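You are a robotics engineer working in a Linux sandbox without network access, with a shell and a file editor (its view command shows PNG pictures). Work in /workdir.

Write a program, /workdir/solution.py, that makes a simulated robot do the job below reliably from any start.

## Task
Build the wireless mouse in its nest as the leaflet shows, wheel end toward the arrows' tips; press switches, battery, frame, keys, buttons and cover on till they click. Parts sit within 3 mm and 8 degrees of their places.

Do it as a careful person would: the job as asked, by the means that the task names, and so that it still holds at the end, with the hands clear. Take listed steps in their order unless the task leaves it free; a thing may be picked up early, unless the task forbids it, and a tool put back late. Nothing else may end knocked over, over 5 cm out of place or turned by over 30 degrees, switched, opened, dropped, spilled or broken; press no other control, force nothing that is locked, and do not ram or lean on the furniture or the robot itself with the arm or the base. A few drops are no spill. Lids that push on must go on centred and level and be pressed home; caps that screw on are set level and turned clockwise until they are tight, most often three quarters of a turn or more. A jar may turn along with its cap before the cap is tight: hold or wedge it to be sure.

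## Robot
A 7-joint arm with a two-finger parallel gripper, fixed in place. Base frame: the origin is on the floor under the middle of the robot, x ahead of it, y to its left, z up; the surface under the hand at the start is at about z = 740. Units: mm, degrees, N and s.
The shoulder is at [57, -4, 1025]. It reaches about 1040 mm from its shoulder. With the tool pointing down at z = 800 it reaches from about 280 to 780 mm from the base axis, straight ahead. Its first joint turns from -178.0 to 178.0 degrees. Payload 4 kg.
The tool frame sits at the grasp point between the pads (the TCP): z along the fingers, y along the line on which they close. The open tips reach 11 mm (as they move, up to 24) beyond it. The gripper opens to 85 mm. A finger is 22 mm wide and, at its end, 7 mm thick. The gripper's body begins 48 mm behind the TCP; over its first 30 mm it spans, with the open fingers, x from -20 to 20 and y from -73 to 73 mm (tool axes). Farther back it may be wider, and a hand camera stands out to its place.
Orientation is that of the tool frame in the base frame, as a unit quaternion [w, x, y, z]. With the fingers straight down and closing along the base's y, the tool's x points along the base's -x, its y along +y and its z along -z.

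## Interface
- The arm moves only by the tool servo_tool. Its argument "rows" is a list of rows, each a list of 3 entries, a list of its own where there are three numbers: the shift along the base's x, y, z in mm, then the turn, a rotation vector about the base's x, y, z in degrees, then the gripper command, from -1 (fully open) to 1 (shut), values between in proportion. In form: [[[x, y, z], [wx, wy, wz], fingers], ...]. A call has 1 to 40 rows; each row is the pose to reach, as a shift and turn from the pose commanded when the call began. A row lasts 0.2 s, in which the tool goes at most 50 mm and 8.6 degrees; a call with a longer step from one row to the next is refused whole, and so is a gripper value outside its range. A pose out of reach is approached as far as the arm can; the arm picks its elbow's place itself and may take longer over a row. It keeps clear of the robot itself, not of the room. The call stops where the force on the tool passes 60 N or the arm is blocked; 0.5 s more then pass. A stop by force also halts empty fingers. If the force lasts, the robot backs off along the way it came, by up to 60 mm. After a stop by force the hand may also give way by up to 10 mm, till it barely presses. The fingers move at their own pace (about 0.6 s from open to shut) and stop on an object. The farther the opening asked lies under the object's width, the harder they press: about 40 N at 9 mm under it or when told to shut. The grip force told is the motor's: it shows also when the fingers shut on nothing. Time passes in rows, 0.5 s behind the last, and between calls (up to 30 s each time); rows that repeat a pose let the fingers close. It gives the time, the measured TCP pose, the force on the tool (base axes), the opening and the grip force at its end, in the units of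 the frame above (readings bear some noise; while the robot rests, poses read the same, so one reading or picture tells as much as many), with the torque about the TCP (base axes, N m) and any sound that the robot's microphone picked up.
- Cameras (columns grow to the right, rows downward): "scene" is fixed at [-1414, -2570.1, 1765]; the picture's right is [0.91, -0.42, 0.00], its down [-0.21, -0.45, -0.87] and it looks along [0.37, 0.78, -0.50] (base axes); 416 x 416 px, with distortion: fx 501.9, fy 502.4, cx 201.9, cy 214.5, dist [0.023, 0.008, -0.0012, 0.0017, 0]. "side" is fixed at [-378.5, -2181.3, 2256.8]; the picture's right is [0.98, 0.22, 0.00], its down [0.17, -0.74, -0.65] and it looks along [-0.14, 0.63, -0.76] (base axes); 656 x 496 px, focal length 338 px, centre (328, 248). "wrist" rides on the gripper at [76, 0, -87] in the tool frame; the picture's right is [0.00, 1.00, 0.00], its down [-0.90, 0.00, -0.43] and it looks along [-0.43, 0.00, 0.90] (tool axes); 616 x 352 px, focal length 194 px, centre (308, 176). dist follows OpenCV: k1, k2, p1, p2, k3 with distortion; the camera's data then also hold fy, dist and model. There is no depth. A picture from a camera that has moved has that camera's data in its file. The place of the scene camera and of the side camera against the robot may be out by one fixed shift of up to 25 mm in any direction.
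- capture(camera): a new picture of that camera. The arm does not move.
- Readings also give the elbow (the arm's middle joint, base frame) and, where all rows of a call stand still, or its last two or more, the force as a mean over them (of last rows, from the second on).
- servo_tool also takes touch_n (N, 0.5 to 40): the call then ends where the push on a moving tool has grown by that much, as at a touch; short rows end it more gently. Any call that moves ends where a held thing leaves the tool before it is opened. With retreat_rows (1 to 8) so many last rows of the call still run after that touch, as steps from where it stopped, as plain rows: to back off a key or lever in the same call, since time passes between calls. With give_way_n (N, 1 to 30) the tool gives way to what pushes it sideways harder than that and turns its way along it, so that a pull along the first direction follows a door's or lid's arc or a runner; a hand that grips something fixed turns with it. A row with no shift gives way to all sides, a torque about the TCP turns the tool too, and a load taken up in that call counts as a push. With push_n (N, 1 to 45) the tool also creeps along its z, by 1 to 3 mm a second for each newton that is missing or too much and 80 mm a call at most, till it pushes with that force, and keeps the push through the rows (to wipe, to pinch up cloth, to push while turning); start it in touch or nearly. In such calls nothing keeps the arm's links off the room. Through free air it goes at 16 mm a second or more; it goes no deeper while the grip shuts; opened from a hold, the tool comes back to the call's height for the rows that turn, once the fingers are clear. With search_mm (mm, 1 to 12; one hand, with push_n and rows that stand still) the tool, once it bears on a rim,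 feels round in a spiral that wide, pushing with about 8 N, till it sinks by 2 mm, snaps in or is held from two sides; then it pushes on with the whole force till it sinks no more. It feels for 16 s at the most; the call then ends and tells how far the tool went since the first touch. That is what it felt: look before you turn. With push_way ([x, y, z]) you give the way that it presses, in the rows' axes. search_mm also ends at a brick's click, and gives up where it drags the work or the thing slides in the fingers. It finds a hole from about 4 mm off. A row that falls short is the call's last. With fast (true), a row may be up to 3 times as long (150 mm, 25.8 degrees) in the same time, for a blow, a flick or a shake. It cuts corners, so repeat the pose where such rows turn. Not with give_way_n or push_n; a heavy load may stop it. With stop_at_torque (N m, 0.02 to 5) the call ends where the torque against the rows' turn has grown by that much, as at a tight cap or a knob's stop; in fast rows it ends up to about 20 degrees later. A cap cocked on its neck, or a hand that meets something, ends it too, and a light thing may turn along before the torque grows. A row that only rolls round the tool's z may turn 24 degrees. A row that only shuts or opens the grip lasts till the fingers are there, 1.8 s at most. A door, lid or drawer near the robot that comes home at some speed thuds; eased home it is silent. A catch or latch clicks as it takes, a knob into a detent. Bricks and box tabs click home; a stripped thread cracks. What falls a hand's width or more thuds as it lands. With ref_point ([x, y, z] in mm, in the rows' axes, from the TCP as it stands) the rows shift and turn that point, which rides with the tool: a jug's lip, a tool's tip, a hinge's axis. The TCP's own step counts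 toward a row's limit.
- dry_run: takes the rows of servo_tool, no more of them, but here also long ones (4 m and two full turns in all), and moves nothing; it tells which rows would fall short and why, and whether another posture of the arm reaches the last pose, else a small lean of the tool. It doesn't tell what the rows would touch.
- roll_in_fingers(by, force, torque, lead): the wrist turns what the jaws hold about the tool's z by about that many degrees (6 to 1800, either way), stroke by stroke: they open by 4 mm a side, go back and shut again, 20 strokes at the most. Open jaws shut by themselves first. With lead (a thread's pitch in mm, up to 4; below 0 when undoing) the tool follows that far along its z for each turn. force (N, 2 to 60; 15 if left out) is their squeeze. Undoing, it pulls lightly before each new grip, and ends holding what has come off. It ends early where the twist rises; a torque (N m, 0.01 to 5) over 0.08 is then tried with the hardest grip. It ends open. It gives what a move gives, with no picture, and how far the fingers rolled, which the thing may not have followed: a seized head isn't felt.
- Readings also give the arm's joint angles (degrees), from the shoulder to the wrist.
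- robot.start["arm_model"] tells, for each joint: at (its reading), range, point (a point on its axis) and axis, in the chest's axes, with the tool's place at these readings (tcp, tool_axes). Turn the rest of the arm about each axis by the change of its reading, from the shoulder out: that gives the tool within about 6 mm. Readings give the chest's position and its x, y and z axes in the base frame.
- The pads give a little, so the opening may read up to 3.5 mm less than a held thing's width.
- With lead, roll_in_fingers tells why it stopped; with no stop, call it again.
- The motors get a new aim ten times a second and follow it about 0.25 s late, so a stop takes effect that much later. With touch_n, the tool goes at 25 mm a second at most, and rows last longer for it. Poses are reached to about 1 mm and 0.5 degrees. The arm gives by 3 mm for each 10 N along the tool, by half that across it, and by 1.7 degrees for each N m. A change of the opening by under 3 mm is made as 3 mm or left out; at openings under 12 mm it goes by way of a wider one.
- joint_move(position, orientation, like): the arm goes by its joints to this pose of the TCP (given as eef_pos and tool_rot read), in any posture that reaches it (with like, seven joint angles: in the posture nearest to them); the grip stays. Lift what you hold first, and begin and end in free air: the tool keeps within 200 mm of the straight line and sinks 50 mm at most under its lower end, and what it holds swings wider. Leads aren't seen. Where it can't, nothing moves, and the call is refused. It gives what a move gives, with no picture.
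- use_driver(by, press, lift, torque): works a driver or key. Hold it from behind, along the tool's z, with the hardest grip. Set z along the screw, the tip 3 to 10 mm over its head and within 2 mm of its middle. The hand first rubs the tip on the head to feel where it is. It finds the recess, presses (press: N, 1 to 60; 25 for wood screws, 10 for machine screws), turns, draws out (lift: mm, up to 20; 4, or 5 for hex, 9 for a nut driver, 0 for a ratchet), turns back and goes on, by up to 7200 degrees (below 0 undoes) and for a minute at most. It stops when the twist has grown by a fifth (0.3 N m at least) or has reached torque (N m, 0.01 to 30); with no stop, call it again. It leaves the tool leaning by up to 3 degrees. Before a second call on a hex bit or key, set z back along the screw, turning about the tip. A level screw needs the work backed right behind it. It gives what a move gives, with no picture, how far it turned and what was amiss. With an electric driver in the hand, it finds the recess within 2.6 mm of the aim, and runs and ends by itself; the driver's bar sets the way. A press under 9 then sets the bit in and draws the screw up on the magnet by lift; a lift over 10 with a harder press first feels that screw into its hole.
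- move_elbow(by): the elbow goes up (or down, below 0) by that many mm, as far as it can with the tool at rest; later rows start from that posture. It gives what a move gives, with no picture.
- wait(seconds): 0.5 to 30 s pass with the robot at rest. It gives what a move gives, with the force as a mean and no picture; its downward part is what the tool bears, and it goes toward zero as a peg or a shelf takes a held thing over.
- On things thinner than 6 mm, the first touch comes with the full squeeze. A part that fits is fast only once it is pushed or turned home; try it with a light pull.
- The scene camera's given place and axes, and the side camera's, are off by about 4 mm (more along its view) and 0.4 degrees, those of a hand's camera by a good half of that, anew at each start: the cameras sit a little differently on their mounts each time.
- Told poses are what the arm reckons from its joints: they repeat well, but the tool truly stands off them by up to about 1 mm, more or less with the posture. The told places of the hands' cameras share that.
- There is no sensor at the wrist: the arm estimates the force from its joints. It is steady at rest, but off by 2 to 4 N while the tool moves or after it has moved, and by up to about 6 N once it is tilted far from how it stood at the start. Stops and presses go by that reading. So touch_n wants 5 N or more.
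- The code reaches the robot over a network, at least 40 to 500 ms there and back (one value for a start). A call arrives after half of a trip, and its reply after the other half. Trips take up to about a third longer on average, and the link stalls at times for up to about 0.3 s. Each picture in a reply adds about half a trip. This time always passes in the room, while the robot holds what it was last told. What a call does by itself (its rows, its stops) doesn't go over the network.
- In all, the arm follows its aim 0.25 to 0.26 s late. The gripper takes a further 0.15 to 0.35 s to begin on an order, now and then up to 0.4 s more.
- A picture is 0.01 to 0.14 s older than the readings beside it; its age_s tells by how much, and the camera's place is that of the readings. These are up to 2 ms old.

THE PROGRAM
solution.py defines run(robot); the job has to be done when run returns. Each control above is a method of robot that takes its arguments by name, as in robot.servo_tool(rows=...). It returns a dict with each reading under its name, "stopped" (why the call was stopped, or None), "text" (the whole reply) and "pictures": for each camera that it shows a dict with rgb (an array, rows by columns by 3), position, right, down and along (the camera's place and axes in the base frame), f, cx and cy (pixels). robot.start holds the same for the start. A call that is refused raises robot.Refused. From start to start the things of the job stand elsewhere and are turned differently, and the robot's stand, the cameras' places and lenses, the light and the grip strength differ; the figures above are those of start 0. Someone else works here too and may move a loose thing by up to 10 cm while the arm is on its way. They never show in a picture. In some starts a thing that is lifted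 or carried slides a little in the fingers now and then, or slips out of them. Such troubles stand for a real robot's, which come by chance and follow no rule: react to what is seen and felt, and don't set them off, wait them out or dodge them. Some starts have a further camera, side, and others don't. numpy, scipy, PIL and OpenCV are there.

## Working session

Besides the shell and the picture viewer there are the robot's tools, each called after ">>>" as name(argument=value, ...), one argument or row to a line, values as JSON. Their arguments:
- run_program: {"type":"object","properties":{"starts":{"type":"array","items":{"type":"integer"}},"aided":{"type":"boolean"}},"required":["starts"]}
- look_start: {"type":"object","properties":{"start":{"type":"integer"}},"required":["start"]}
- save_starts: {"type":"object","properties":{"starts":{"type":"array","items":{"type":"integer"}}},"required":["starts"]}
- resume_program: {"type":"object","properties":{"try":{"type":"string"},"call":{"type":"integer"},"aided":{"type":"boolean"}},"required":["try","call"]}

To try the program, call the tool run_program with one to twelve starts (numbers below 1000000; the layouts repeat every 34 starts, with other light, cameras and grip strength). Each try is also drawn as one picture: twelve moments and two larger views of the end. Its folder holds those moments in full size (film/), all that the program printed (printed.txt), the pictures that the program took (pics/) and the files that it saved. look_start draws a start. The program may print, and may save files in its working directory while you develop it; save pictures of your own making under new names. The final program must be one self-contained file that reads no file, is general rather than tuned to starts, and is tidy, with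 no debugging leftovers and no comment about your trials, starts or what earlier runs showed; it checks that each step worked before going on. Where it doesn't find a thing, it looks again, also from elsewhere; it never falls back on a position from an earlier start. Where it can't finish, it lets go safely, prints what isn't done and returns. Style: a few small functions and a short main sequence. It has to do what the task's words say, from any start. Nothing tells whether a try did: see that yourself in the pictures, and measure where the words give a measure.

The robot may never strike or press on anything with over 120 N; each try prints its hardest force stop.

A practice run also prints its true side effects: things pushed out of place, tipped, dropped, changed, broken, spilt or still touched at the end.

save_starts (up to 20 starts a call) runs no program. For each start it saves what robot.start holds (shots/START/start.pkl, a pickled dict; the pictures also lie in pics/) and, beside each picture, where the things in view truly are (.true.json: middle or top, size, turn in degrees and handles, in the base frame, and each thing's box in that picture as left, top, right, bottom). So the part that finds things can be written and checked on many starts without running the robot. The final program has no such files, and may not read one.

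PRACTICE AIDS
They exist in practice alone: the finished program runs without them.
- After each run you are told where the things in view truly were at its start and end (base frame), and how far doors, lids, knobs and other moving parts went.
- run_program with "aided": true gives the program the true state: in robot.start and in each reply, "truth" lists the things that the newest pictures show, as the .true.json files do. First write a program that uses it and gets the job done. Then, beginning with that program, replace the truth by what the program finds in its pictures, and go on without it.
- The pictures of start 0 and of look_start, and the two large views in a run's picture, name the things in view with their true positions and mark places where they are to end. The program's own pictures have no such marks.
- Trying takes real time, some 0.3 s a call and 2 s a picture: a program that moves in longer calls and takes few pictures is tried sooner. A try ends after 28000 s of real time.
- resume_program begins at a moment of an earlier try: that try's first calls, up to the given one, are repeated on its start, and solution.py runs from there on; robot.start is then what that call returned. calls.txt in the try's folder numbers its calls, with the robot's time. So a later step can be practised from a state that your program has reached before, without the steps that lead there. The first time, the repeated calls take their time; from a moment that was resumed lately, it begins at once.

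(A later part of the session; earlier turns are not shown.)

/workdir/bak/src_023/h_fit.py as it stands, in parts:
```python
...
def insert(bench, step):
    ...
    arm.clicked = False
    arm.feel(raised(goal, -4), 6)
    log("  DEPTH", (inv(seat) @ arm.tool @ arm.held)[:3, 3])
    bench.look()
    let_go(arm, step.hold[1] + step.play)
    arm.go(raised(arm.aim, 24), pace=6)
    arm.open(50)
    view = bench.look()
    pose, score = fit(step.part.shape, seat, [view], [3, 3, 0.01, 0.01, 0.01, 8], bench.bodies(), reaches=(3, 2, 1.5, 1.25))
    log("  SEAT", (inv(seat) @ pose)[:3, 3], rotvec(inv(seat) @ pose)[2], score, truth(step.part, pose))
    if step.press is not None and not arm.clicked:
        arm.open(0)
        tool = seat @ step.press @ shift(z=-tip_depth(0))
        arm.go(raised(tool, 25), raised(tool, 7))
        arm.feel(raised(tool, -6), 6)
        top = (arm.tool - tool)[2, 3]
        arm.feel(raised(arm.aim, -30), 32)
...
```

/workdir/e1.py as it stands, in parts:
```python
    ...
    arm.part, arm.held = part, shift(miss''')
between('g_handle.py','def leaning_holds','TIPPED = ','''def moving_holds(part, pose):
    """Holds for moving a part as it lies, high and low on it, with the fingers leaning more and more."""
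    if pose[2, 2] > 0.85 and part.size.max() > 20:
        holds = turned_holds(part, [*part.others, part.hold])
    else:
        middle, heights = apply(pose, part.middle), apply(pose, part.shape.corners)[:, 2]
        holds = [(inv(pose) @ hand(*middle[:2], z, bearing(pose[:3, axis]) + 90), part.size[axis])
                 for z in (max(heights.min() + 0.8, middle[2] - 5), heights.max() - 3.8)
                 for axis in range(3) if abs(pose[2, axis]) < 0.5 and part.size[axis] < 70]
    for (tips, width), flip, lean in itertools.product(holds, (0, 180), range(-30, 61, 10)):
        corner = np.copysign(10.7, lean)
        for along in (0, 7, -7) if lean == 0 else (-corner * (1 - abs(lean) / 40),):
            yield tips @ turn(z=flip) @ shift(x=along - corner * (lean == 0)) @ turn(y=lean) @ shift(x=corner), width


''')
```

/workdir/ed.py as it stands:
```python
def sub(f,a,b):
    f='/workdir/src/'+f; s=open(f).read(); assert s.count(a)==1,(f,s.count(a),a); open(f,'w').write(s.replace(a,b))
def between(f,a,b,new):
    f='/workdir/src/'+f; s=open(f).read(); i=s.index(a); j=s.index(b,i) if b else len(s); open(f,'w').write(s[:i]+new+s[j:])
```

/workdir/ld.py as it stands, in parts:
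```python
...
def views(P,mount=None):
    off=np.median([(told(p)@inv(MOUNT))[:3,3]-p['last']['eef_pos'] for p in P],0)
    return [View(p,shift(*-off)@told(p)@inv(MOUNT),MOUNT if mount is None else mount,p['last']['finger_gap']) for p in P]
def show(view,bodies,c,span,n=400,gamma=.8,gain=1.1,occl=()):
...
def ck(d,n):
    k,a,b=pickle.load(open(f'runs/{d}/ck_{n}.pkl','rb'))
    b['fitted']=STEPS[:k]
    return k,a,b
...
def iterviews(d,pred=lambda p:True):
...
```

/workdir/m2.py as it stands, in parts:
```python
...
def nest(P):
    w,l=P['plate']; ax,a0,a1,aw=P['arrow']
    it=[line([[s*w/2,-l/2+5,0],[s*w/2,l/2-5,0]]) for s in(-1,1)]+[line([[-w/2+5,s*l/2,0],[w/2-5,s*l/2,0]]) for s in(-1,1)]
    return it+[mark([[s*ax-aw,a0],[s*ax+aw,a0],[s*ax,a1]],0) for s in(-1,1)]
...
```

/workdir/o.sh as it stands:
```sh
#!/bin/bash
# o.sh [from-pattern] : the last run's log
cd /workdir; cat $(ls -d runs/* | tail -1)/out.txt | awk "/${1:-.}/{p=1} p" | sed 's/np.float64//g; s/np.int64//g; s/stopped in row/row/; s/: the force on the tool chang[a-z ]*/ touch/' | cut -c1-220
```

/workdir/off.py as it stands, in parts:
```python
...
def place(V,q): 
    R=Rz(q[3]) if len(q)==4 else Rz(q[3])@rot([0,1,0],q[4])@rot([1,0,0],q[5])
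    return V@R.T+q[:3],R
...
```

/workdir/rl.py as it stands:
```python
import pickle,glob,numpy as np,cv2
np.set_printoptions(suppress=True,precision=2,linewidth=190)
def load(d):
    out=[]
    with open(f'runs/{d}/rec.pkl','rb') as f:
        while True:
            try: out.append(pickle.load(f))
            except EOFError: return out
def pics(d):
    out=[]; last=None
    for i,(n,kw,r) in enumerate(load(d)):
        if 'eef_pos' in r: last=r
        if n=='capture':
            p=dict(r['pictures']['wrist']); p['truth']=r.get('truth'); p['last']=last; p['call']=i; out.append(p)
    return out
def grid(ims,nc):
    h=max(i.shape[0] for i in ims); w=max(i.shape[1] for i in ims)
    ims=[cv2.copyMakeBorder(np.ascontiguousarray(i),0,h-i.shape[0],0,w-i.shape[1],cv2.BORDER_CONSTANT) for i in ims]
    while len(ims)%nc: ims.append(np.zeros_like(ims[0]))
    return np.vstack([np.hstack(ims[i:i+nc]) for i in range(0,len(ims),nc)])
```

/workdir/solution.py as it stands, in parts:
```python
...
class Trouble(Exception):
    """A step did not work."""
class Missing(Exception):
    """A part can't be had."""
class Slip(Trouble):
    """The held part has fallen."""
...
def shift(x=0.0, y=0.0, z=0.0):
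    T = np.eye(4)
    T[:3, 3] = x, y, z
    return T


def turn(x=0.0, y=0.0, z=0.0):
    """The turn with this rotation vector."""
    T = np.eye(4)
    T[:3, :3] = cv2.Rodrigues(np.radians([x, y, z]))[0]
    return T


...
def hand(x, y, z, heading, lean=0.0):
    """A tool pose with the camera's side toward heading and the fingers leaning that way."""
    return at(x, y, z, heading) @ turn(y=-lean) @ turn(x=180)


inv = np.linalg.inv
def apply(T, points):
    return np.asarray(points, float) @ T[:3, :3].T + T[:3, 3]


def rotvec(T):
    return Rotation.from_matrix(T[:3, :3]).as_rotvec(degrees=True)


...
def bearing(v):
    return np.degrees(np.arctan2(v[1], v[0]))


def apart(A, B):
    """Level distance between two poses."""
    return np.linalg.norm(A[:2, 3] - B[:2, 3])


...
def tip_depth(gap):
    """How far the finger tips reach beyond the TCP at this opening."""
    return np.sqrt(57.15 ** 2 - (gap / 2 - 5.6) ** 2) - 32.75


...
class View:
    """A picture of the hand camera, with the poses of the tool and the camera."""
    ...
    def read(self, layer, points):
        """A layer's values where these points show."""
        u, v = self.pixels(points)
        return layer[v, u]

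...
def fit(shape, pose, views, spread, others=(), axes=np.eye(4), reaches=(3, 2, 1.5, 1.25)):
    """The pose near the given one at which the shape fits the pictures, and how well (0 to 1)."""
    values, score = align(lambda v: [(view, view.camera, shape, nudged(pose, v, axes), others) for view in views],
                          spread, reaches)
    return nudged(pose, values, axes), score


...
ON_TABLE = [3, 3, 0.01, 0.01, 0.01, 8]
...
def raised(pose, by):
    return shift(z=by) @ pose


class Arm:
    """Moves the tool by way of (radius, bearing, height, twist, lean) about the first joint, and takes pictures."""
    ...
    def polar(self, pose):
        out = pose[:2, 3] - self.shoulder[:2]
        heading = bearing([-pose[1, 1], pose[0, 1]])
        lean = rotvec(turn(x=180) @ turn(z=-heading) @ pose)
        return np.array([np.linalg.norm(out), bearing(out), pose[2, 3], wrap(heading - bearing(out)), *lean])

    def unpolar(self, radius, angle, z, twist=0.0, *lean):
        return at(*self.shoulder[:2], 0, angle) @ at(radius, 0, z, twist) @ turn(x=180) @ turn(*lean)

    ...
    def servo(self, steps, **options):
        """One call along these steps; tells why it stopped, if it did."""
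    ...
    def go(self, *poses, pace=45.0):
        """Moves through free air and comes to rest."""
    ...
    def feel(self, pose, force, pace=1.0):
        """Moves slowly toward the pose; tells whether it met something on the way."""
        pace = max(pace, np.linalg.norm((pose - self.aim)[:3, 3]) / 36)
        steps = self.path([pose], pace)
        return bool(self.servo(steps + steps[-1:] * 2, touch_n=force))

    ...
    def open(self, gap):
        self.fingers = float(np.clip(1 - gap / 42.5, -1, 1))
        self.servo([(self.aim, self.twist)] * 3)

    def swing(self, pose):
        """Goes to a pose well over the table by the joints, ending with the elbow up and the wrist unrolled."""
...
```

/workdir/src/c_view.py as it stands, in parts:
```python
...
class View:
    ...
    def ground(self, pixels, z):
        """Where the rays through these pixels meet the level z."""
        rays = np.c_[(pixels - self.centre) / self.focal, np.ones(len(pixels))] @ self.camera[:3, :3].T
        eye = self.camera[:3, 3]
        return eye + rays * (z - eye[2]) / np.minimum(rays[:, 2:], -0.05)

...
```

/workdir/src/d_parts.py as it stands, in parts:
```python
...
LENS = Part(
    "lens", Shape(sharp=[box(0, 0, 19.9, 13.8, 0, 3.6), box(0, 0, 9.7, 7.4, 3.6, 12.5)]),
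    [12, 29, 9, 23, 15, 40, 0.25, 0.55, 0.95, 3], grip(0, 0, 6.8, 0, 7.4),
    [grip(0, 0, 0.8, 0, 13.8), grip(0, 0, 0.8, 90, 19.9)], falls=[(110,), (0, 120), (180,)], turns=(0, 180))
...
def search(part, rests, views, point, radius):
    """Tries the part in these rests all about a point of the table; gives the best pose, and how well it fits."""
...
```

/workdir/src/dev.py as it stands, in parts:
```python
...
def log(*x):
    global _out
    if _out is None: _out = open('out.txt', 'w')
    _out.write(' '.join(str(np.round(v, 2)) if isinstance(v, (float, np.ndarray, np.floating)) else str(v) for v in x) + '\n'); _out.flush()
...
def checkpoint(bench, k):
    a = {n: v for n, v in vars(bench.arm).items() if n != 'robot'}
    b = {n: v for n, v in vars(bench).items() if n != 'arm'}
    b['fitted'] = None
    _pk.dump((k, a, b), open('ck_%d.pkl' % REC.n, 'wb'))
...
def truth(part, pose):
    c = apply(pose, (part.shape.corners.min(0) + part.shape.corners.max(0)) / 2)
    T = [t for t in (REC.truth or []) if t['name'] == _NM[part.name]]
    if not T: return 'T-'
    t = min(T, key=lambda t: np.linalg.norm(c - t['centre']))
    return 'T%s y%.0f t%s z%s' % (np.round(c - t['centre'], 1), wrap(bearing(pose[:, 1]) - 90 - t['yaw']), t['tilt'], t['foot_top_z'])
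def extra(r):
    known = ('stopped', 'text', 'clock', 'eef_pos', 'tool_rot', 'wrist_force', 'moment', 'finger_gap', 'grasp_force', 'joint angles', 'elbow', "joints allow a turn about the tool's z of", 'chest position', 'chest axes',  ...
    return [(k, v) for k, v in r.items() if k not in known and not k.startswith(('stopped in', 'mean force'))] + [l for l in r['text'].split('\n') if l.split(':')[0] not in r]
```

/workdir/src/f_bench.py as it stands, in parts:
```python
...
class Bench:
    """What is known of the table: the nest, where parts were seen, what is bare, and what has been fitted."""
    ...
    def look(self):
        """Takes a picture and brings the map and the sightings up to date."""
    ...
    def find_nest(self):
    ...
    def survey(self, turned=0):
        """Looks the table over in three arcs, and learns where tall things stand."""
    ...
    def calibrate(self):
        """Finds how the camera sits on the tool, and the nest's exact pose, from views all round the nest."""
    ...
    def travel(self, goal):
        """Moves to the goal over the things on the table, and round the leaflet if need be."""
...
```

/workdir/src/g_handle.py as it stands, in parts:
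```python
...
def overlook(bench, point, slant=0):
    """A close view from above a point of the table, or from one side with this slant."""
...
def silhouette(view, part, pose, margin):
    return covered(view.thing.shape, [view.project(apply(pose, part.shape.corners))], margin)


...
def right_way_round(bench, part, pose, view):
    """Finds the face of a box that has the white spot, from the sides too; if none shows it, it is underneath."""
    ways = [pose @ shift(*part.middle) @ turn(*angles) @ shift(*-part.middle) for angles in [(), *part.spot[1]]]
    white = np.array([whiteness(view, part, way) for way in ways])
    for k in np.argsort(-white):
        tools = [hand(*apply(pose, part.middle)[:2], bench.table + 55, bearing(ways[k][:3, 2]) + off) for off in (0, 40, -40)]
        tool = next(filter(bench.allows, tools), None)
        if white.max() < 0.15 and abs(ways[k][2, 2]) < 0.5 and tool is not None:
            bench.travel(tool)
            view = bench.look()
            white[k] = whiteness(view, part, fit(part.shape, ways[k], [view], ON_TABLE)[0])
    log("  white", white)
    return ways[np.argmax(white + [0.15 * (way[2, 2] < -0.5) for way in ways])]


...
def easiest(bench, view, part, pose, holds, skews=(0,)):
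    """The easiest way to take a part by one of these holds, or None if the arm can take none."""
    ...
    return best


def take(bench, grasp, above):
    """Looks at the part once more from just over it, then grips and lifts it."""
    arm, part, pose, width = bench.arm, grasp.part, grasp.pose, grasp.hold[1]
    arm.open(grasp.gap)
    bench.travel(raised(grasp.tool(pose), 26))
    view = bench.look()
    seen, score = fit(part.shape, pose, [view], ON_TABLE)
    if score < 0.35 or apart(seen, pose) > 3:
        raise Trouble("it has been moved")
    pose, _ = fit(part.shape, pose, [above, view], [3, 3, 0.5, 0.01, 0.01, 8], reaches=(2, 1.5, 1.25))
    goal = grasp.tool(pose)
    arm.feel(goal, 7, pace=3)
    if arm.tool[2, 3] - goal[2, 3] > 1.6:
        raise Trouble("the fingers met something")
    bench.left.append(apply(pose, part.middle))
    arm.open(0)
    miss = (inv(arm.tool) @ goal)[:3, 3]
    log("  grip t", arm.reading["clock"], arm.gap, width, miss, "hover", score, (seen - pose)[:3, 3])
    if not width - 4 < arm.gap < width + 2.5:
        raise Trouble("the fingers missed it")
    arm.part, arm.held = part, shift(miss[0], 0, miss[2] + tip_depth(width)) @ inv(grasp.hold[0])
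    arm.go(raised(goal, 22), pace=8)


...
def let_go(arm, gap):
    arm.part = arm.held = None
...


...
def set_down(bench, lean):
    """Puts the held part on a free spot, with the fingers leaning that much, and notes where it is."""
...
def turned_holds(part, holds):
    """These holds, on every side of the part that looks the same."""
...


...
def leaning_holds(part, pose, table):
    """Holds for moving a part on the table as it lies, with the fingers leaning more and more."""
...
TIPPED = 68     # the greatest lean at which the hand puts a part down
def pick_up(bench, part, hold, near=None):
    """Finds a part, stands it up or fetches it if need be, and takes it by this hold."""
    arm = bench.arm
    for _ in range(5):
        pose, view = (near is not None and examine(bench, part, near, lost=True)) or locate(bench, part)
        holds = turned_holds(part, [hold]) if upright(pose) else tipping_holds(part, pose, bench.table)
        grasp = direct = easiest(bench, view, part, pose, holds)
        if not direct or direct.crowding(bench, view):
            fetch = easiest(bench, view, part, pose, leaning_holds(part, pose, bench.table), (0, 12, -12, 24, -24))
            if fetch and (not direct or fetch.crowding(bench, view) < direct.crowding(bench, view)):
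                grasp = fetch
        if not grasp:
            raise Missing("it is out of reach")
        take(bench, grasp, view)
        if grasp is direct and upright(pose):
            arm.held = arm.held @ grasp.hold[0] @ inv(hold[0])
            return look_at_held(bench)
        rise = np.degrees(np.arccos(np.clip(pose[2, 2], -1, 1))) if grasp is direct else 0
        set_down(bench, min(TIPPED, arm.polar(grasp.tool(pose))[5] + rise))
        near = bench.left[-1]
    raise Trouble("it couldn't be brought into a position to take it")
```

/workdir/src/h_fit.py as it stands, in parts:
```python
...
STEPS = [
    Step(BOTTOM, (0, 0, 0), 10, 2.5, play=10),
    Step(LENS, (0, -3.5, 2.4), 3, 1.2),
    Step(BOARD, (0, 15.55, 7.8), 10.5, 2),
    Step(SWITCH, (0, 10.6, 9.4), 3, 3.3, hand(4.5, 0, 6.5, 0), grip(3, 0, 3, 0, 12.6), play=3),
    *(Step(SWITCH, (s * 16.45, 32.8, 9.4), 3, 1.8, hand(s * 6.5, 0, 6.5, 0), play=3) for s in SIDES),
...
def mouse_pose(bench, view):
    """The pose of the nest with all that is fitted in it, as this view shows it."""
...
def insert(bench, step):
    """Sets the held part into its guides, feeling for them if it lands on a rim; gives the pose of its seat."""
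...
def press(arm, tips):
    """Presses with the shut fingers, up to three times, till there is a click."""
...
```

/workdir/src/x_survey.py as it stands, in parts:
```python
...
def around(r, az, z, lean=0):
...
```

```bash
cd /workdir && python - <<'E'
s=open('e1.py').read()
i=s.index("between('g_handle.py','def leaning_holds'")
s=s[:i]+'''between('g_handle.py','def leaning_holds','TIPPED = ',\'\'\'def moving_holds(part, pose):
    """Holds for moving a part as it lies, with the fingers leaning more and more."""
    if pose[2, 2] > 0.85:
        holds = turned_holds(part, [*part.others, part.hold])[::max(1, len(part.turns) // 4)]
    else:
        middle, heights = apply(pose, part.middle), apply(pose, part.shape.corners)[:, 2]
        holds = [(inv(pose) @ hand(*middle[:2], z, bearing(pose[:3, axis]) + 90), part.size[axis])
                 for z in (max(heights.min() + 0.8, middle[2] - 5), heights.max() - 3.8)
                 for axis in range(3) if abs(pose[2, axis]) < 0.5 and part.size[axis] < 70]
    for (tips, width), flip, lean in itertools.product(holds, (0, 180), range(-30, 61, 10)):
        corner = np.copysign(10.7, lean)
        for along in (-corner * (1 - abs(lean) / 40) + off for off in ([0] if lean else [0, 7, -7])):
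            yield tips @ turn(z=flip) @ shift(x=along) @ turn(y=lean) @ shift(x=corner), width


\'\'\')
sub('g_handle.py','leaning_holds(part, pose, bench.table)','moving_holds(part, pose)')
sub('f_bench.py',"""        self.fitted = []        # the steps that are done
        self.nest = self.headroom = None
""","""        self.failed = []        # poses of the tool in which it didn't get hold of a part
        self.fitted = []        # the steps that are done
        self.nest = self.headroom = self.reference = self.edges = None
""")
sub('f_bench.py',"""    def bodies(self""",\'\'\'    def overview(self):
        """A view of the whole nest, always from the same place."""
        self.arm.open(85)
        self.travel(self.nest @ hand(-58, 0, 56, 0))
        return self.look()

    def remember(self, view):
        """Keeps what the nest looks like now, and where the edges of the things in it run."""
        self.reference, self.edges = view, np.vstack([apply(pose, shape.points) for shape, pose in self.bodies()])

    def bodies(self\'\'\')
between('h_fit.py','def press(arm',None,\'\'\'def press(arm, tips):
    """Presses with the shut fingers, up to three times, till there is a click."""
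    tool = tips @ shift(z=-tip_depth(0))
    arm.open(0)
    for force in (32, 32, 38):
        arm.go(raised(tool, max(25, (arm.aim - tool)[2, 3])), raised(tool, 7))
        arm.feel(raised(tool, -6), 6)
        top = (arm.tool - tool)[2, 3]
        arm.feel(raised(arm.aim, -30), force)
        height = (arm.tool - tool)[2, 3]
        log("  TOP", top, (arm.tool - tool)[:3, 3], "CLICK" if arm.clicked else "NOCLICK")
        arm.go(raised(tool, 25), pace=8)
        if arm.clicked:
            return
    if abs(height) > 0.7:
        raise Trouble("it doesn't click")


def check_seated(bench, step):
    """Makes sure that the part lies in its place, and presses it home if it has to click; gives the last view."""
    view = bench.overview()
    seat = mouse_pose(bench, view) @ step.place
    pose, score = fit(step.part.shape, seat, [view], ON_TABLE, bench.bodies())
    log("  SEAT", (inv(seat) @ pose)[:3, 3], rotvec(inv(seat) @ pose)[2], score, truth(step.part, pose))
    if bench.arm.clicked:
        return view
    if score < 0.25 or apart(pose, seat) > 3 or abs(rotvec(inv(seat) @ pose)[2]) > 6:
        raise Trouble("it isn't in its place")
    if step.press is None:
        return view
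    press(bench.arm, seat @ step.press)
    view = bench.overview()
    pose, score = fit(step.part.shape, seat, [view], ON_TABLE, bench.bodies())
    log("  HOME", (inv(seat) @ pose)[:3, 3], rotvec(inv(seat) @ pose)[2], score, truth(step.part, pose))
    return view


def withdraw(bench):
    """Opens the hand, and takes it up and out of a steep lean."""
    arm = bench.arm
    let_go(arm, min(85, arm.gap + 8))
    arm.go(raised(arm.aim, 25), pace=8)
    if arm.polar(arm.aim)[5] > 40:
        radius, angle = arm.polar(arm.aim)[:2]
        arm.go(raised(arm.aim, max(0, bench.table + 130 - arm.aim[2, 3])))
        arm.swing(arm.unpolar(min(radius - 30, 620), angle, bench.table + 130))


def recover(bench, part):
    """After a mishap: sees to it that the part is on the table, and gives the point about which it should be."""
    arm = bench.arm
    if arm.part:
        arm.go(raised(arm.aim, 20), pace=8)
    else:
        bench.left.append(np.r_[arm.tool[:2, 3], bench.table])
        withdraw(bench)
        if not (found := examine_nest(bench, part)):
            return bench.left[-1]
        pose, view = found
        take(bench, easiest(bench, view, part, pose, moving_holds(part, pose), (0, 12, -12)), view)
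    set_down(bench, np.clip(arm.polar(arm.aim)[5], -30, TIPPED))
    return bench.left[-1]


def install(bench, step):
    log("==", step.part.name, "call", REC.n)
    for attempt in range(9):
        try:
            pick_up(bench, step.part, step.hold, recover(bench, step.part) if attempt else None)
            sabotage(bench, step)
            insert(bench, step)
            view = check_seated(bench, step)
            bench.fitted.append(step)
            return bench.remember(view)
        except Trouble as trouble:
            log("  TROUBLE", REC.n, trouble, "t", bench.arm.reading["clock"], "in nest", (inv(bench.nest) @ bench.arm.tool)[:3, 3])
    raise Missing("gave up")


def build(bench, first=0):
    for k, step in enumerate(STEPS):
        if k >= first and k < LAST:
            checkpoint(bench, k)
            install(bench, step)


def run(robot):
    bench = Bench(Arm(robot))
    bench.find_nest()
    bench.survey()
    bench.calibrate()
    bench.remember(bench.overview())
    build(bench)
\'\'\')
sub('h_fit.py','feeling for them if it lands on a rim; gives the pose of its seat.','feeling for them if it lands on a rim.')
sub('h_fit.py',"""            arm.go(raised(arm.aim, 24), pace=6)
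            return seat""","""            return arm.go(raised(arm.aim, 24), pace=6)""")
sub('h_fit.py','(0, 10.6, 9.4)','(-0.3, 10.9, 9.4)')
sub('dev.py','RESUME = None',\'\'\'RESUME = None
LAST = 99
DROP = {}
def sabotage(bench, step):
    k = STEPS.index(step); arm = bench.arm
    if DROP.get(k):
        DROP[k] -= 1
        rng = np.random.default_rng(int(arm.reading['clock'] * 10))
        goal = bench.nest @ shift(rng.uniform(-28, 28), rng.uniform(-50, 50), 42 + rng.uniform(0, 10)) @ turn(z=rng.uniform(-60, 60)) @ inv(arm.held)
        bench.travel(goal); let_go(arm, arm.gap + 15); arm.servo([(arm.aim, arm.twist)] * 3)
        raise Slip('DROPPED')\'\'\')
sub('dev.py',"""    b['fitted'] = None
""","""    b['fitted'] = None
    if bench.reference is not None:
        r = b['reference'] = View.__new__(View); vars(r).update({n: v for n, v in vars(bench.reference).items() if n in ('rgb', 'focal', 'centre', 'size', 'tool', 'camera')})
        r.rgb = r.rgb.astype(np.uint8); b['reference'] = vars(r)
""")
sub('dev.py',"""    bench.fitted = STEPS[:k]
""","""    bench.fitted = STEPS[:k]
    r = View.__new__(View); vars(r).update(b['reference']); r.rgb = r.rgb.astype(np.float32); bench.reference = r
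""")
'''
open('e1.py','w').write(s)
E
python e1.py && sed -n '/^def examine_nest/,/^def locate/p' src/g_handle.py && cat > mk.sh <<'E'
#!/bin/bash
# R="016_start5,160" X="DROP={3:1}" ./mk.sh [extra.py] : R resumes from a checkpoint, X = extra statement
cd /workdir; cat src/[a-k]_*.py $@ src/dev.py > solution.py
[ -n "$R" ] && echo "RESUME = ('${R%,*}', ${R#*,})" >> solution.py
[ -n "$X" ] && echo "$X" >> solution.py
python -c "import solution"
E
./mk.sh
```

```text
def examine_nest(bench, part):
    """Looks for the part where the nest has changed since the last step; gives its pose and the view, or None."""
    view = bench.overview()
    grid = apply(bench.nest, np.stack(np.meshgrid(np.arange(-56, 56, 0.6), np.arange(-82, 82, 0.6), [8]), -1)[:, :, 0])
    now, before = (cv2.GaussianBlur(v.read(v.rgb, grid), (0, 0), 1) for v in (view, bench.reference))
    change = np.maximum(now - cv2.dilate(before, np.ones((5, 5))), cv2.erode(before, np.ones((5, 5))) - now).max(2)
    changed = cv2.morphologyEx((change > 12).astype(np.uint8), cv2.MORPH_OPEN, np.ones((3, 3))) > 0
    log("  changed", changed.sum(), change.max())
    if changed.sum() < 25:
        return None
    eye, middle = view.camera[:3, 3], np.median(grid[changed], 0)
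    ray = (eye - middle) / (eye - middle)[2]
    points = np.vstack([around(middle + z * ray, 5 + part.size.max() / 4) for z in np.arange(-14, 32, 2.5)])
    rests = [turn(*tilt) @ rest for rest in part.rests for tilt in ((), (20,), (-20,), (0, 20), (0, -20))]
    rests = [shift(*-apply(rest, part.middle)) @ rest for rest in rests]
    views = [view, overlook(bench, middle, 0.55)]
    pose, score = search(part, rests, views, points, ANYHOW, bench.bodies())
    log("  on nest", score, apply(inv(bench.nest) @ pose, part.middle), bearing(pose[:, 1]) - 90, pose[2, :3], truth(part, pose))
    view.others = np.zeros_like(view.thing)
    return (pose, view) if score > 0.35 else None


def locate(bench, part):
```

```bash
cd /workdir && python - <<'E'
from ed import *
sub('g_handle.py','''    arm, part, pose, width = bench.arm, grasp.part''','''    if not grasp:
        raise Missing("it is out of reach")
    arm, part, pose, width = bench.arm, grasp.part''')
sub('g_handle.py','''        if not grasp:
            raise Missing("it is out of reach")
        take(bench''','''        take(bench''')
E
X="DROP={k:1 for k in (1,3,4,6,7,8,10,12,14,16)}" ./mk.sh
```

```text
(no output)
```

>>> run_program(
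  starts=[5],
  aided=true,
)

```text
start 5: the program ran to its end; ended at 814 s after 373 calls; force stops 0; side effects: mouse bottom is still touched; picture: runs/028_start5/film.png
truly, at the start (base frame, mm): mouse bottom middle [400.0, -112.0, 749.0], turned 117.0 degrees; mouse board middle [467.0, 130.0, 757.0], turned -83.0 degrees; scroll wheel middle [603.0, 294.0, 758.0], turned -25.0 degrees; brass weight middle [530.0, 111.0, 747.0], turned -101.0 degrees; brass weight middle [614.0, -159.0, 747.0], turned 99.0 degrees; brass weight middle [538.0, -251.0, 747.0], turned -130.0 degrees; micro switch middle [404.0, 232.0, 743.0], turned -62.0 degrees; micro switch middle [505.0, -81.0, 743.0], turned 71.0 degrees; battery pack middle [524.0, -303.0, 746.0], turned 108.0 degrees; mouse frame middle [628.0, -74.0, 748.0], turned -91.0 degrees; speed key middle [393.0, 9.0, 743.0], turned -106.0 degrees; speed key middle [528.0, -176.0, 743.0], turned -104.0 degrees; left mouse button middle [434.0, -349.0, 748.0], turned 81.0 degrees; right mouse button middle [634.0, -264.0, 748.0], turned -146.0 degrees; palm cover middle [294.0, -221.0, 748.0], turned -48.0 degrees; trackball board middle [544.0, -385.0, 757.0], turned -90.0 degrees
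truly, at the end (base frame, mm): mouse bottom middle [534.0, 30.0, 759.0], turned -91.0 degrees; sensor lens middle [539.0, -89.0, 746.0], turned 105.0 degrees; mouse board middle [521.0, -92.0, 747.0], turned 105.0 degrees; brass weight middle [530.0, 111.0, 747.0], turned -101.0 degrees; micro switch middle [362.0, 275.0, 743.0], turned 128.0 degrees; micro switch middle [556.0, 33.0, 759.0], turned -53.0 degrees; mouse frame middle [628.0, -74.0, 748.0], turned -91.0 degrees; speed key middle [393.0, 9.0, 743.0], turned -106.0 degrees; speed key middle [528.0, -176.0, 743.0], turned -104.0 degrees; left mouse button middle [434.0, -349.0, 748.0], turned 81.0 degrees; right mouse button middle [634.0, -264.0, 748.0], turned -146.0 degrees; palm cover middle [294.0, -221.0, 748.0], turned -48.0 degrees; board rest middle [459.0, 129.0, 746.0], turned -83.0 degrees; mouse leaflet middle [819.0, -5.0, 873.0], turned -95.0 degrees; board rest middle [544.0, -385.0, 746.0], turned -90.0 degrees; red ball middle [649.0, -385.0, 765.0], turned -90.0 degrees
   install(bench, step)
    ~~~~~~~^^^^^^^^^^^^^
  File "solution.py", line 1198, in install
    raise Missing("gave up")
<run_path>.Missing: gave up
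```

```bash
cd /workdir; ./o.sh | grep -E "==|TROUBLE|changed|on nest|SEAT|HOME|grasp|Error|line " | grep -v "skew 0 play 12 crowd 0" | cut -c1-190
```

```text
== bottom call 47
  SEAT [-0.23  0.24  0.  ] -0.24 0.73 T[-0.7 -0.   0.4] y-0 t0 z[750.0, 768.0]
== lens call 72
  TROUBLE 85 DROPPED t 155.7 in nest [ 7.65 -3.91 81.61]
  changed 1606 106.78
  on nest 0.69 [ 0.58 -4.37  9.03] -89.31 [ 0.    0.77 -0.64] T[-0.7  0.1  0.4] y179 t130 z[750.0, 769.0]
  SEAT [0.5  0.41 0.  ] 1.64 0.87 T[-0.9 -0.9  0. ] y-0 t0 z[752.0, 765.0]
== board call 147
  SEAT [-0.14 -0.    0.  ] 0.59 0.76 T[-0.3 -0.3  0.4] y0 t0 z[758.0, 767.0]
== switch call 165
  TROUBLE 205 DROPPED t 413.2 in nest [23.15 -6.38 72.91]
  changed 15998 43.46
  on nest 0.69 [-2.3  -5.78  1.83] -269.85 [-0.93  0.01  0.36] T[-24.2  68.    9.2] y49 t90 z[740.0, 746.0]
  grasp skew 0 play 5 crowd 114 [468.52  87.37  50.  ] 12.6
  TROUBLE 216 the fingers met something t 445.1 in nest [ 8.75 -4.91 34.11]
  changed 20076 65.62
  on nest 0.99 [-4.82 -5.   -1.08] -89.38 [-0.94 -0.05 -0.35] T[-23.4  70.5   6.3] y-130 t90 z[740.0, 746.0]
  grasp skew 0 play 5 crowd 167 [463.01  -4.67  -0.  ] 7.0
  TROUBLE 228 it has been moved t 479.5 in nest [ -4.73 -12.33  48.91]
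  changed 236 66.69
  on nest 0.53 [38.71 14.48 37.44] -268.69 [-0.98  0.04 -0.19] T[-4.  26.9 44.8] y50 t90 z[740.0, 746.0]
  TROUBLE 238 it has been moved t 506.6 in nest [37.9  21.24 85.42]
  changed 12832 50.05
  on nest 0.69 [-1.74 -2.9   7.48] -180.91 [-0.93 -0.16 -0.33] T[-21.3  67.4  14.9] y138 t90 z[740.0, 746.0]
  grasp skew 0 play 5 crowd 24 [479.32 175.36  40.  ] 12.6
  grasp skew 0 play 5 crowd 50 [491.84  93.91  -0.  ] 12.6
  TROUBLE 324 it slipped out of the fingers t 692.5 in nest [ 3.72 11.18 41.22]
  changed 3306 177.71
  on nest 0.53 [ 8.3  -2.86 38.43] -90.16 [-0.88  0.07  0.46] T[-24.3  -7.6  32.8] y3 t0 z[752.0, 760.0]
  TROUBLE 334 it has been moved t 716.9 in nest [ 8.34  4.29 85.02]
  changed 3446 179.1
  on nest 0.77 [ 4.09  1.3  -1.32] -178.92 [-0.97 -0.04 -0.23] T[-20.1  -3.4  -6.9] y-86 t0 z[752.0, 760.0]
  grasp skew 0 play 5 crowd 218 [475.48  88.19  30.  ] 7.0
  TROUBLE 345 the fingers met something t 745.5 in nest [ 9.74  2.3  28.92]
  changed 15984 178.59
  on nest 0.95 [-3.83  0.23  0.01] -178.46 [-0.93  0.33  0.13] T[-19.1   0.5  -8.6] y-125 t90 z[752.0, 765.0]
  grasp skew 0 play 5 crowd 146 [474.66  85.48  30.  ] 7.0
  TROUBLE 358 the fingers met something t 782.8 in nest [ 2.04  0.98 34.32]
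  changed 17572 183.72
  on nest 0.61 [-5.09 -6.82 -0.79] 1.11 [-0.94  0.02 -0.33] T[-29.2   1.7  -9.4] y54 t90 z[752.0, 765.0]
  grasp skew 0 play 5 crowd 175 [461.21  -3.18   0.  ] 12.6
  TROUBLE 370 the fingers met something t 813.9 in nest [ -4.93 -13.53  36.11]
  File "solution.py", line 1268, in run
  File "solution.py", line 1214, in run
  File "solution.py", line 1205, in build
  File "solution.py", line 1198, in install
```

```bash
cd /workdir && cat > t1.py <<'E'
from ld import *
d='028_start5'
k,a,b=ck(d,165); nest=b['nest']
ims=[]
for v in iterviews(d,lambda p:p['gap']>80 and 160<=p['call']<=245):
    t=(inv(nest)@v.tool)
    if np.linalg.norm(t[:3,3]-[-58,0,56])<5:
        print(v.call,t[:3,3],rotvec(t@turn(x=180)),np.median(v.rgb,(0,1)),v.read(v.rgb,apply(nest,[[45,-40,0],[45,0,0],[-45,-20,0]])).mean(0))
        ims.append(v.rgb[...,::-1].astype(np.uint8))
cv2.imwrite('v/a.png',grid(ims[:4],2))
E
python t1.py
```

```text
165 [-57.13   0.44  55.74] [ 0.14 -0.12 -0.17] [ 58. 109.  91.] [206.67 209.33 208.33]
210 [-58.53   0.07  55.5 ] [-0.05  0.08 -0.18] [ 65. 122. 102.] [220.67 223.33 222.  ]
223 [-57.99   0.23  55.31] [-0.3  -0.22 -0.3 ] [ 67. 125. 105.] [223.33 225.   223.  ]
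233 [-57.76   0.04  55.87] [-0.02 -0.17 -0.13] [ 59. 111.  93.] [209.33 211.33 211.33]
243 [-57.86   0.31  55.85] [ 0.02 -0.04  0.02] [ 64. 120. 100.] [219.33 222.   221.33]
```

View /workdir/v/a.png

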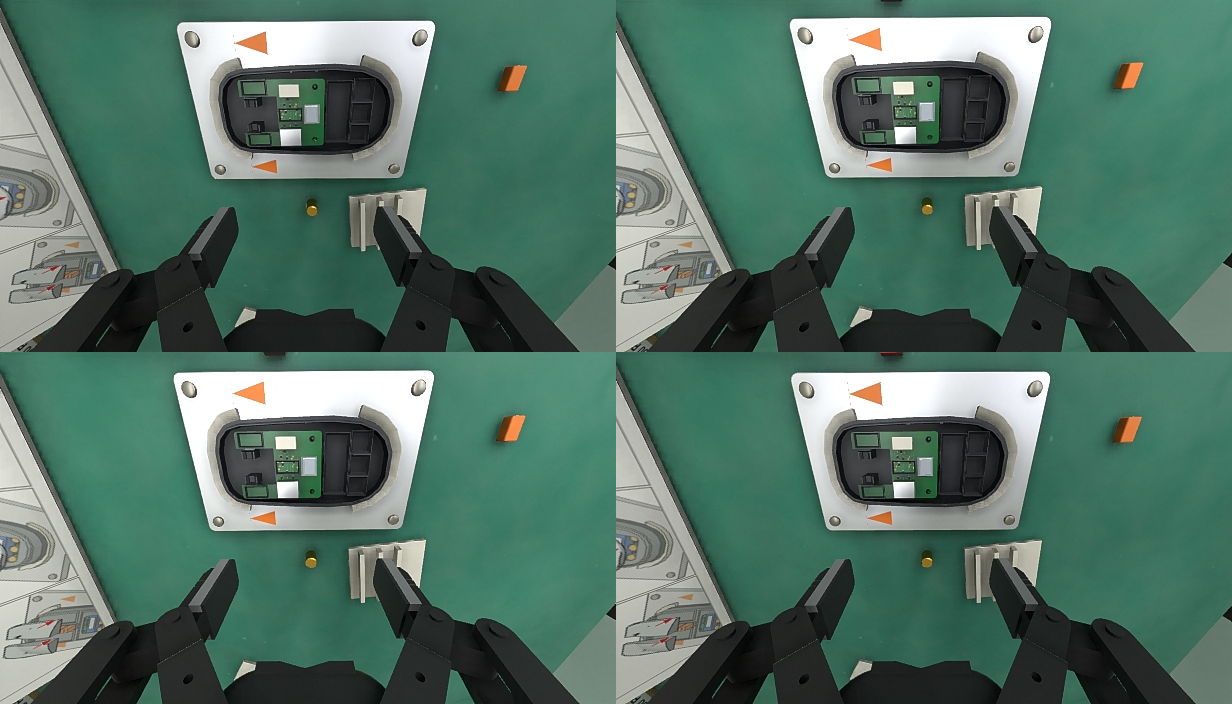

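```bash
cd /workdir && cat > e1.py <<'E'
from ed import *
between('g_handle.py','def examine_nest','def locate','''def changes(view, before, nest):
    """A mask of the largest patch in which the nest looks other than before."""
    pixels = np.indices(view.size).T.reshape(-1, 2)
    points = view.ground(pixels, nest[2, 3] + 8).reshape(*view.thing.shape, 3)
    old, near = before.read(before.colour, points), np.ones((3, 3))
    change = np.maximum(view.colour - 1.08 * cv2.dilate(old, near), 0.92 * cv2.erode(old, near) - view.colour).max(2)
    changed = (change > 0.06) & (abs(apply(inv(nest), points)) < [54, 80, 99]).all(2)
    changed = cv2.morphologyEx(changed.astype(np.uint8), cv2.MORPH_OPEN, np.ones((2, 2)))
    _, labels = cv2.connectedComponents(cv2.dilate(changed, np.ones((9, 9))))
    return (changed > 0) & (labels == np.bincount(labels[changed > 0], minlength=1).argmax())


def examine_nest(bench, part):
    """Looks for the part where the nest has changed since the last step; gives its pose and the view, or None."""
    view = bench.overview()
    v, u = np.nonzero(changed := changes(view, bench.reference, bench.nest))
    log("  changed", len(u))
    if len(u) < 20:
        return None
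    view.open &= cv2.dilate(changed.astype(np.uint8), np.ones((int(part.size.max() / 2) + 3,) * 2)) > 0
    ray = [view.ground(np.c_[u, v], bench.table + z).mean(0) for z in range(3, 52, 3)]
    points = np.vstack([around(point, 1 + part.size.max() / 4) for point in ray])
    rests = [turn(*tilt) @ rest for rest in part.rests for tilt in ((), (20,), (-20,), (0, 20), (0, -20))]
    rests = [shift(*-apply(rest, part.middle)) @ rest for rest in rests]
    pose, score = search(part, rests, [view, overlook(bench, ray[6], 0.55)], points, ANYHOW)
    share = silhouette(view, part, pose, 1)[v, u].mean()
    log("  on nest", score, share, apply(inv(bench.nest) @ pose, part.middle), bearing(pose[:, 1]) - 90, pose[2, :3], truth(part, pose))
    view.others = np.zeros_like(changed)
    return (pose, view) if score > 0.35 and share > 0.6 else None


''')
sub('d_parts.py',', spread=ON_TABLE, others=()):',', spread=ON_TABLE):')
sub('d_parts.py','views, spread, others) for','views, spread) for')
sub('g_handle.py','[view], ON_TABLE, bench.bodies())','[view], ON_TABLE)')
sub('g_handle.py','0.01, 8], bench.bodies(), reaches','0.01, 8], reaches')
sub('f_bench.py','hand(-58, 0, 56, 0)','hand(-44, 0, 56, 0)')
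E
python e1.py; cat > t1.py <<'E'
from ld import *
d='028_start5'
k,a,b=ck(d,165); nest=b['nest']
ims=[]; ref=None
for v in iterviews(d,lambda p:p['gap']>80 and 40<=p['call']<=330):
    t=(inv(nest)@v.tool)
    if np.linalg.norm(t[:3,3]-[-58,0,56])<5:
        if ref is not None:
            c=changes(v,ref,nest); print(v.call,c.sum())
            im=v.rgb[...,::-1].astype(np.uint8).copy(); im[c]=(255,0,255); ims.append(im[:200,160:450])
        if v.call in (47,72,147,165): ref=v
cv2.imwrite('v/a.png',grid(ims,4))
E
python t1.py
```

```text
72 16356
90 750
147 697
165 3639
210 903
223 3499
233 220
243 103
329 3221
```

View /workdir/v/a.png

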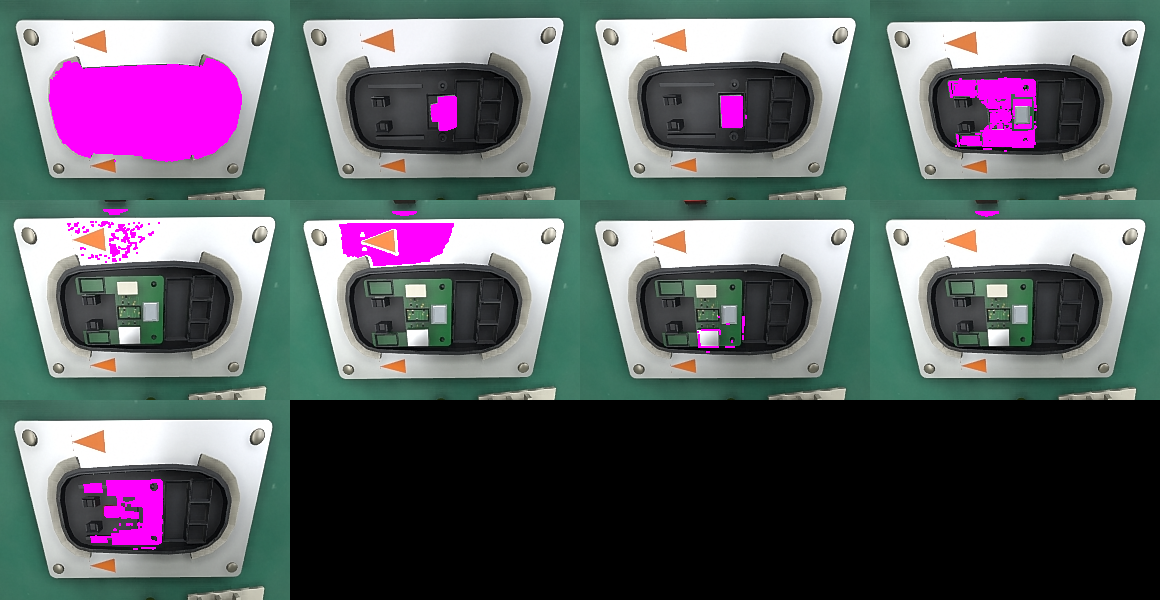

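```bash
cd /workdir && python - <<'E'
from ed import *
sub('g_handle.py','''    changed = (change > 0.06) & (abs(apply(inv(nest), points)) < [54, 80, 99]).all(2)
''','''    dazzled = np.minimum(view.rgb, before.read(before.rgb, points)).min(2) > 205
    changed = (change > 0.06) & ~dazzled & (abs(apply(inv(nest), points)) < [48, 73, 99]).all(2)
''')
sub('dev.py',"('rgb', 'focal'","('rgb', 'colour', 'focal'")
sub('dev.py',"r.rgb = r.rgb.astype(np.uint8);","r.rgb = r.rgb.astype(np.uint8); r.colour = r.colour.astype(np.float16);")
sub('dev.py',"r.rgb = r.rgb.astype(np.float32);","r.rgb = r.rgb.astype(np.float32); r.colour = r.colour.astype(np.float32);")
E
python t1.py; X="DROP={k:1 for k in (1,3,4,6,7,8,10,12,14,16)}" ./mk.sh
```

```text
72 16333
90 750
147 697
165 3639
210 18
223 161
233 220
243 84
329 3221
```

>>> run_program(
  starts=[2],
  aided=true,
)

```text
start 2: the program ran to its end; ended at 502 s after 194 calls; force stops 0; side effects: mouse lens is still touched; picture: runs/029_start2/film.png
truly, at the start (base frame, mm): mouse bottom middle [105.0, 421.0, 749.0], turned -142.0 degrees; sensor lens middle [428.0, 511.0, 746.0], turned -40.0 degrees; brass weight middle [294.0, 280.0, 747.0], turned -45.0 degrees; brass weight middle [743.0, 326.0, 747.0], turned -92.0 degrees; brass weight middle [659.0, 73.0, 747.0], turned 65.0 degrees; micro switch middle [385.0, 489.0, 743.0], turned 136.0 degrees; battery pack middle [516.0, 324.0, 746.0], turned 132.0 degrees; mouse frame middle [612.0, 392.0, 748.0], turned 16.0 degrees; speed key middle [573.0, 514.0, 743.0], turned -27.0 degrees; speed key middle [611.0, 217.0, 743.0], turned -99.0 degrees; left mouse button middle [668.0, 263.0, 748.0], turned 76.0 degrees; right mouse button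 middle [559.0, 190.0, 748.0], turned 53.0 degrees; palm cover middle [510.0, 118.0, 748.0], turned 78.0 degrees; trackball board middle [763.0, 148.0, 757.0], turned -45.0 degrees; board rest middle [763.0, 148.0, 746.0], turned -45.0 degrees
truly, at the end (base frame, mm): mouse bottom middle [462.0, 435.0, 759.0], turned -45.0 degrees; sensor lens middle [461.0, 428.0, 762.0], turned -119.0 degrees; mouse board middle [247.0, 454.0, 757.0], turned -8.0 degrees; brass weight middle [659.0, 73.0, 747.0], turned 65.0 degrees; micro switch middle [321.0, 554.0, 743.0], turned -143.0 degrees; micro switch middle [385.0, 489.0, 743.0], turned 136.0 degrees; battery pack middle [516.0, 324.0, 746.0], turned 132.0 degrees; mouse frame middle [612.0, 392.0, 748.0], turned 16.0 degrees; speed key middle [611.0, 217.0, 743.0], turned -99.0 degrees; left mouse button middle [668.0, 263.0, 748.0], turned 76.0 degrees; right mouse button middle [559.0, 190.0, 748.0], turned 53.0 degrees; board rest middle [246.0, 446.0, 746.0], turned -8.0 degrees; mouse leaflet middle [657.0, 623.0, 873.0], turned -43.0 degrees; board rest middle [763.0, 148.0, 746.0], turned -45.0 degrees; red ball middle [837.0, 222.0, 765.0], turned -45.0 degrees
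   install(bench, step)
    ~~~~~~~^^^^^^^^^^^^^
  File "solution.py", line 1208, in install
    raise Missing("gave up")
<run_path>.Missing: gave up
```

```bash
cd /workdir; ./o.sh | grep -E "==|TROUBLE|changed|on nest|SEAT|HOME|grasp|Error|line " | grep -v "skew 0 play 12 crowd 0" | cut -c1-190
```

```text
== bottom call 48
  TROUBLE 53 it has been moved t 115.4 in nest [-248.8  -261.92   36.73]
  changed 0
  SEAT [-0.23 -0.01  0.  ] -1.07 0.51 T[-0.8 -1.4  0.2] y-0 t0 z[750.0, 768.0]
== lens call 84
  TROUBLE 97 DROPPED t 230.3 in nest [  4.8  -12.06  73.73]
  changed 781
  on nest 0.71 0.9 [ 4.3  -7.59  4.04] 67.68 [ 0.08  0.16 -0.98] T[-1.7 -1.7 -7.8] y178 t15 z[752.0, 771.0]
  TROUBLE 108 the fingers met something t 259.7 in nest [ 2.25 -0.89 35.23]
  changed 742
  on nest 0.74 0.94 [ 4.64 -8.16  4.49] 69.01 [ 0.32  0.16 -0.94] T[-1.9 -2.3 -7.3] y178 t15 z[752.0, 771.0]
  TROUBLE 120 the fingers missed it t 293.8 in nest [ 4.87 -7.32 36.53]
  changed 746
  on nest 0.74 0.95 [ 4.57 -7.49  4.39] 65.95 [ 0.09  0.15 -0.98] T[-1.4 -1.8 -7.4] y177 t15 z[752.0, 771.0]
  TROUBLE 132 the fingers missed it t 328.6 in nest [ 4.59 -6.75 34.93]
  changed 752
  on nest 0.73 0.97 [  4.31 -10.32   4.92] 67.47 [ 0.34  0.16 -0.92] T[-1.6 -2.6 -6.9] y178 t18 z[752.0, 772.0]
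  TROUBLE 144 the fingers missed it t 359.7 in nest [ 1.4  -3.72 36.23]
  changed 762
  on nest 0.7 0.94 [ 3.12 -8.5   5.01] -115.13 [-0.08 -0.16 -0.98] T[-1.2 -1.5 -6.8] y-3 t16 z[752.0, 772.0]
  TROUBLE 156 the fingers missed it t 394.5 in nest [-4.46 -9.59 36.53]
  changed 757
  on nest 0.75 0.94 [ 3.07 -7.82  4.73] -116.48 [-0.09 -0.16 -0.98] T[-0.7 -2.  -7.1] y-2 t15 z[752.0, 771.0]
  TROUBLE 168 the fingers missed it t 427.0 in nest [-3.4  -9.66 36.13]
  changed 749
  on nest 0.71 0.95 [ 3.64 -8.29  5.42] -117.44 [-0.08 -0.15 -0.98] T[-0.7 -1.7 -6.4] y-3 t17 z[752.0, 772.0]
  TROUBLE 181 the fingers missed it t 466.4 in nest [ 3.88 -7.32 35.43]
  changed 736
  on nest 0.69 0.95 [ 3.39 -7.99  4.72] 59.24 [ 0.11  0.15 -0.98] T[-0.6 -2.3 -7.1] y177 t16 z[752.0, 771.0]
  TROUBLE 194 the fingers missed it t 501.8 in nest [ 3.24 -5.98 36.03]
  File "solution.py", line 1278, in run
  File "solution.py", line 1224, in run
  File "solution.py", line 1215, in build
  File "solution.py", line 1208, in install
```

```bash
cd /workdir && cat > t1.py <<'E'
from ld import *
import time
d='029_start2'
k,a,b=ck(d,84); nest=b['nest']
V=list(iterviews(d,lambda p:80<=p['call']<=107))
print([(v.call,(inv(nest)@v.camera)[:3,3]) for v in V])
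V={v.call:v for v in V}
cs=[c for c in V if c>97][:2]; views=[V[c] for c in cs]; ref=V[84]
part=LENS
view=views[0]
v,u=np.nonzero(changed:=changes(view,ref,nest))
view.open &= cv2.dilate(changed.astype(np.uint8), np.ones((int(part.size.max() / 2) + 3,) * 2)) > 0
ray = [view.ground(np.c_[u, v], b['table'] + z).mean(0) for z in range(3, 52, 3)]
points = np.vstack([around(point, 1 + part.size.max() / 4) for point in ray])
rests = [turn(*tilt) @ rest for rest in part.rests for tilt in ((), (20,), (-20,), (0, 20), (0, -20))]
rests = [shift(*-apply(rest, part.middle)) @ rest for rest in rests]
ims=[]
for j in range(4):
    t=time.time()
    pose,score=search(part,rests[5*j:5*j+5],views,points,ANYHOW)
    s=silhouette(view,part,pose,0)&view.open
    print(j,score,apply(inv(nest)@pose,part.middle),pose[2,:3],(s&changed).sum()/(s|changed).sum(),time.time()-t)
    ims+=[show(w,[(part.shape,pose)],apply(nest,[4,-8,10]),50,n=300) for w in views]
cv2.imwrite('v/a.png',grid(ims,4))
E
python t1.py
```

```text
[(84, array([ 32.95,   0.48, 142.22])), (86, array([-81.91,  52.79, 149.31])), (89, array([-156.51,   22.28,  132.6 ])), (93, array([-156.02,   22.51,  128.5 ])), (102, array([ 33.09,   0.76, 142.51])), (104, array([ 91.46,  18.36, 149.11])), (107, array([-28.83,  70.47, 145.41]))]
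0 0.6178991633534213 [ 4.73 -5.57 12.21] [ 0.26 -0.12  0.96] 0.7701711491442543 1.3943214416503906
1 0.5766263582740171 [ 2.41 -8.03  4.68] [ 0.01  0.59 -0.81] 0.8066914498141264 1.318382740020752
2 0.5421456697285005 [ 5.4  -8.4   6.52] [-0.53 -0.14 -0.84] 0.7405602923264312 1.1887321472167969
3 0.7110778702954852 [ 4.34 -7.58  3.91] [ 0.07  0.15 -0.99] 0.7920792079207921 1.0059566497802734
```

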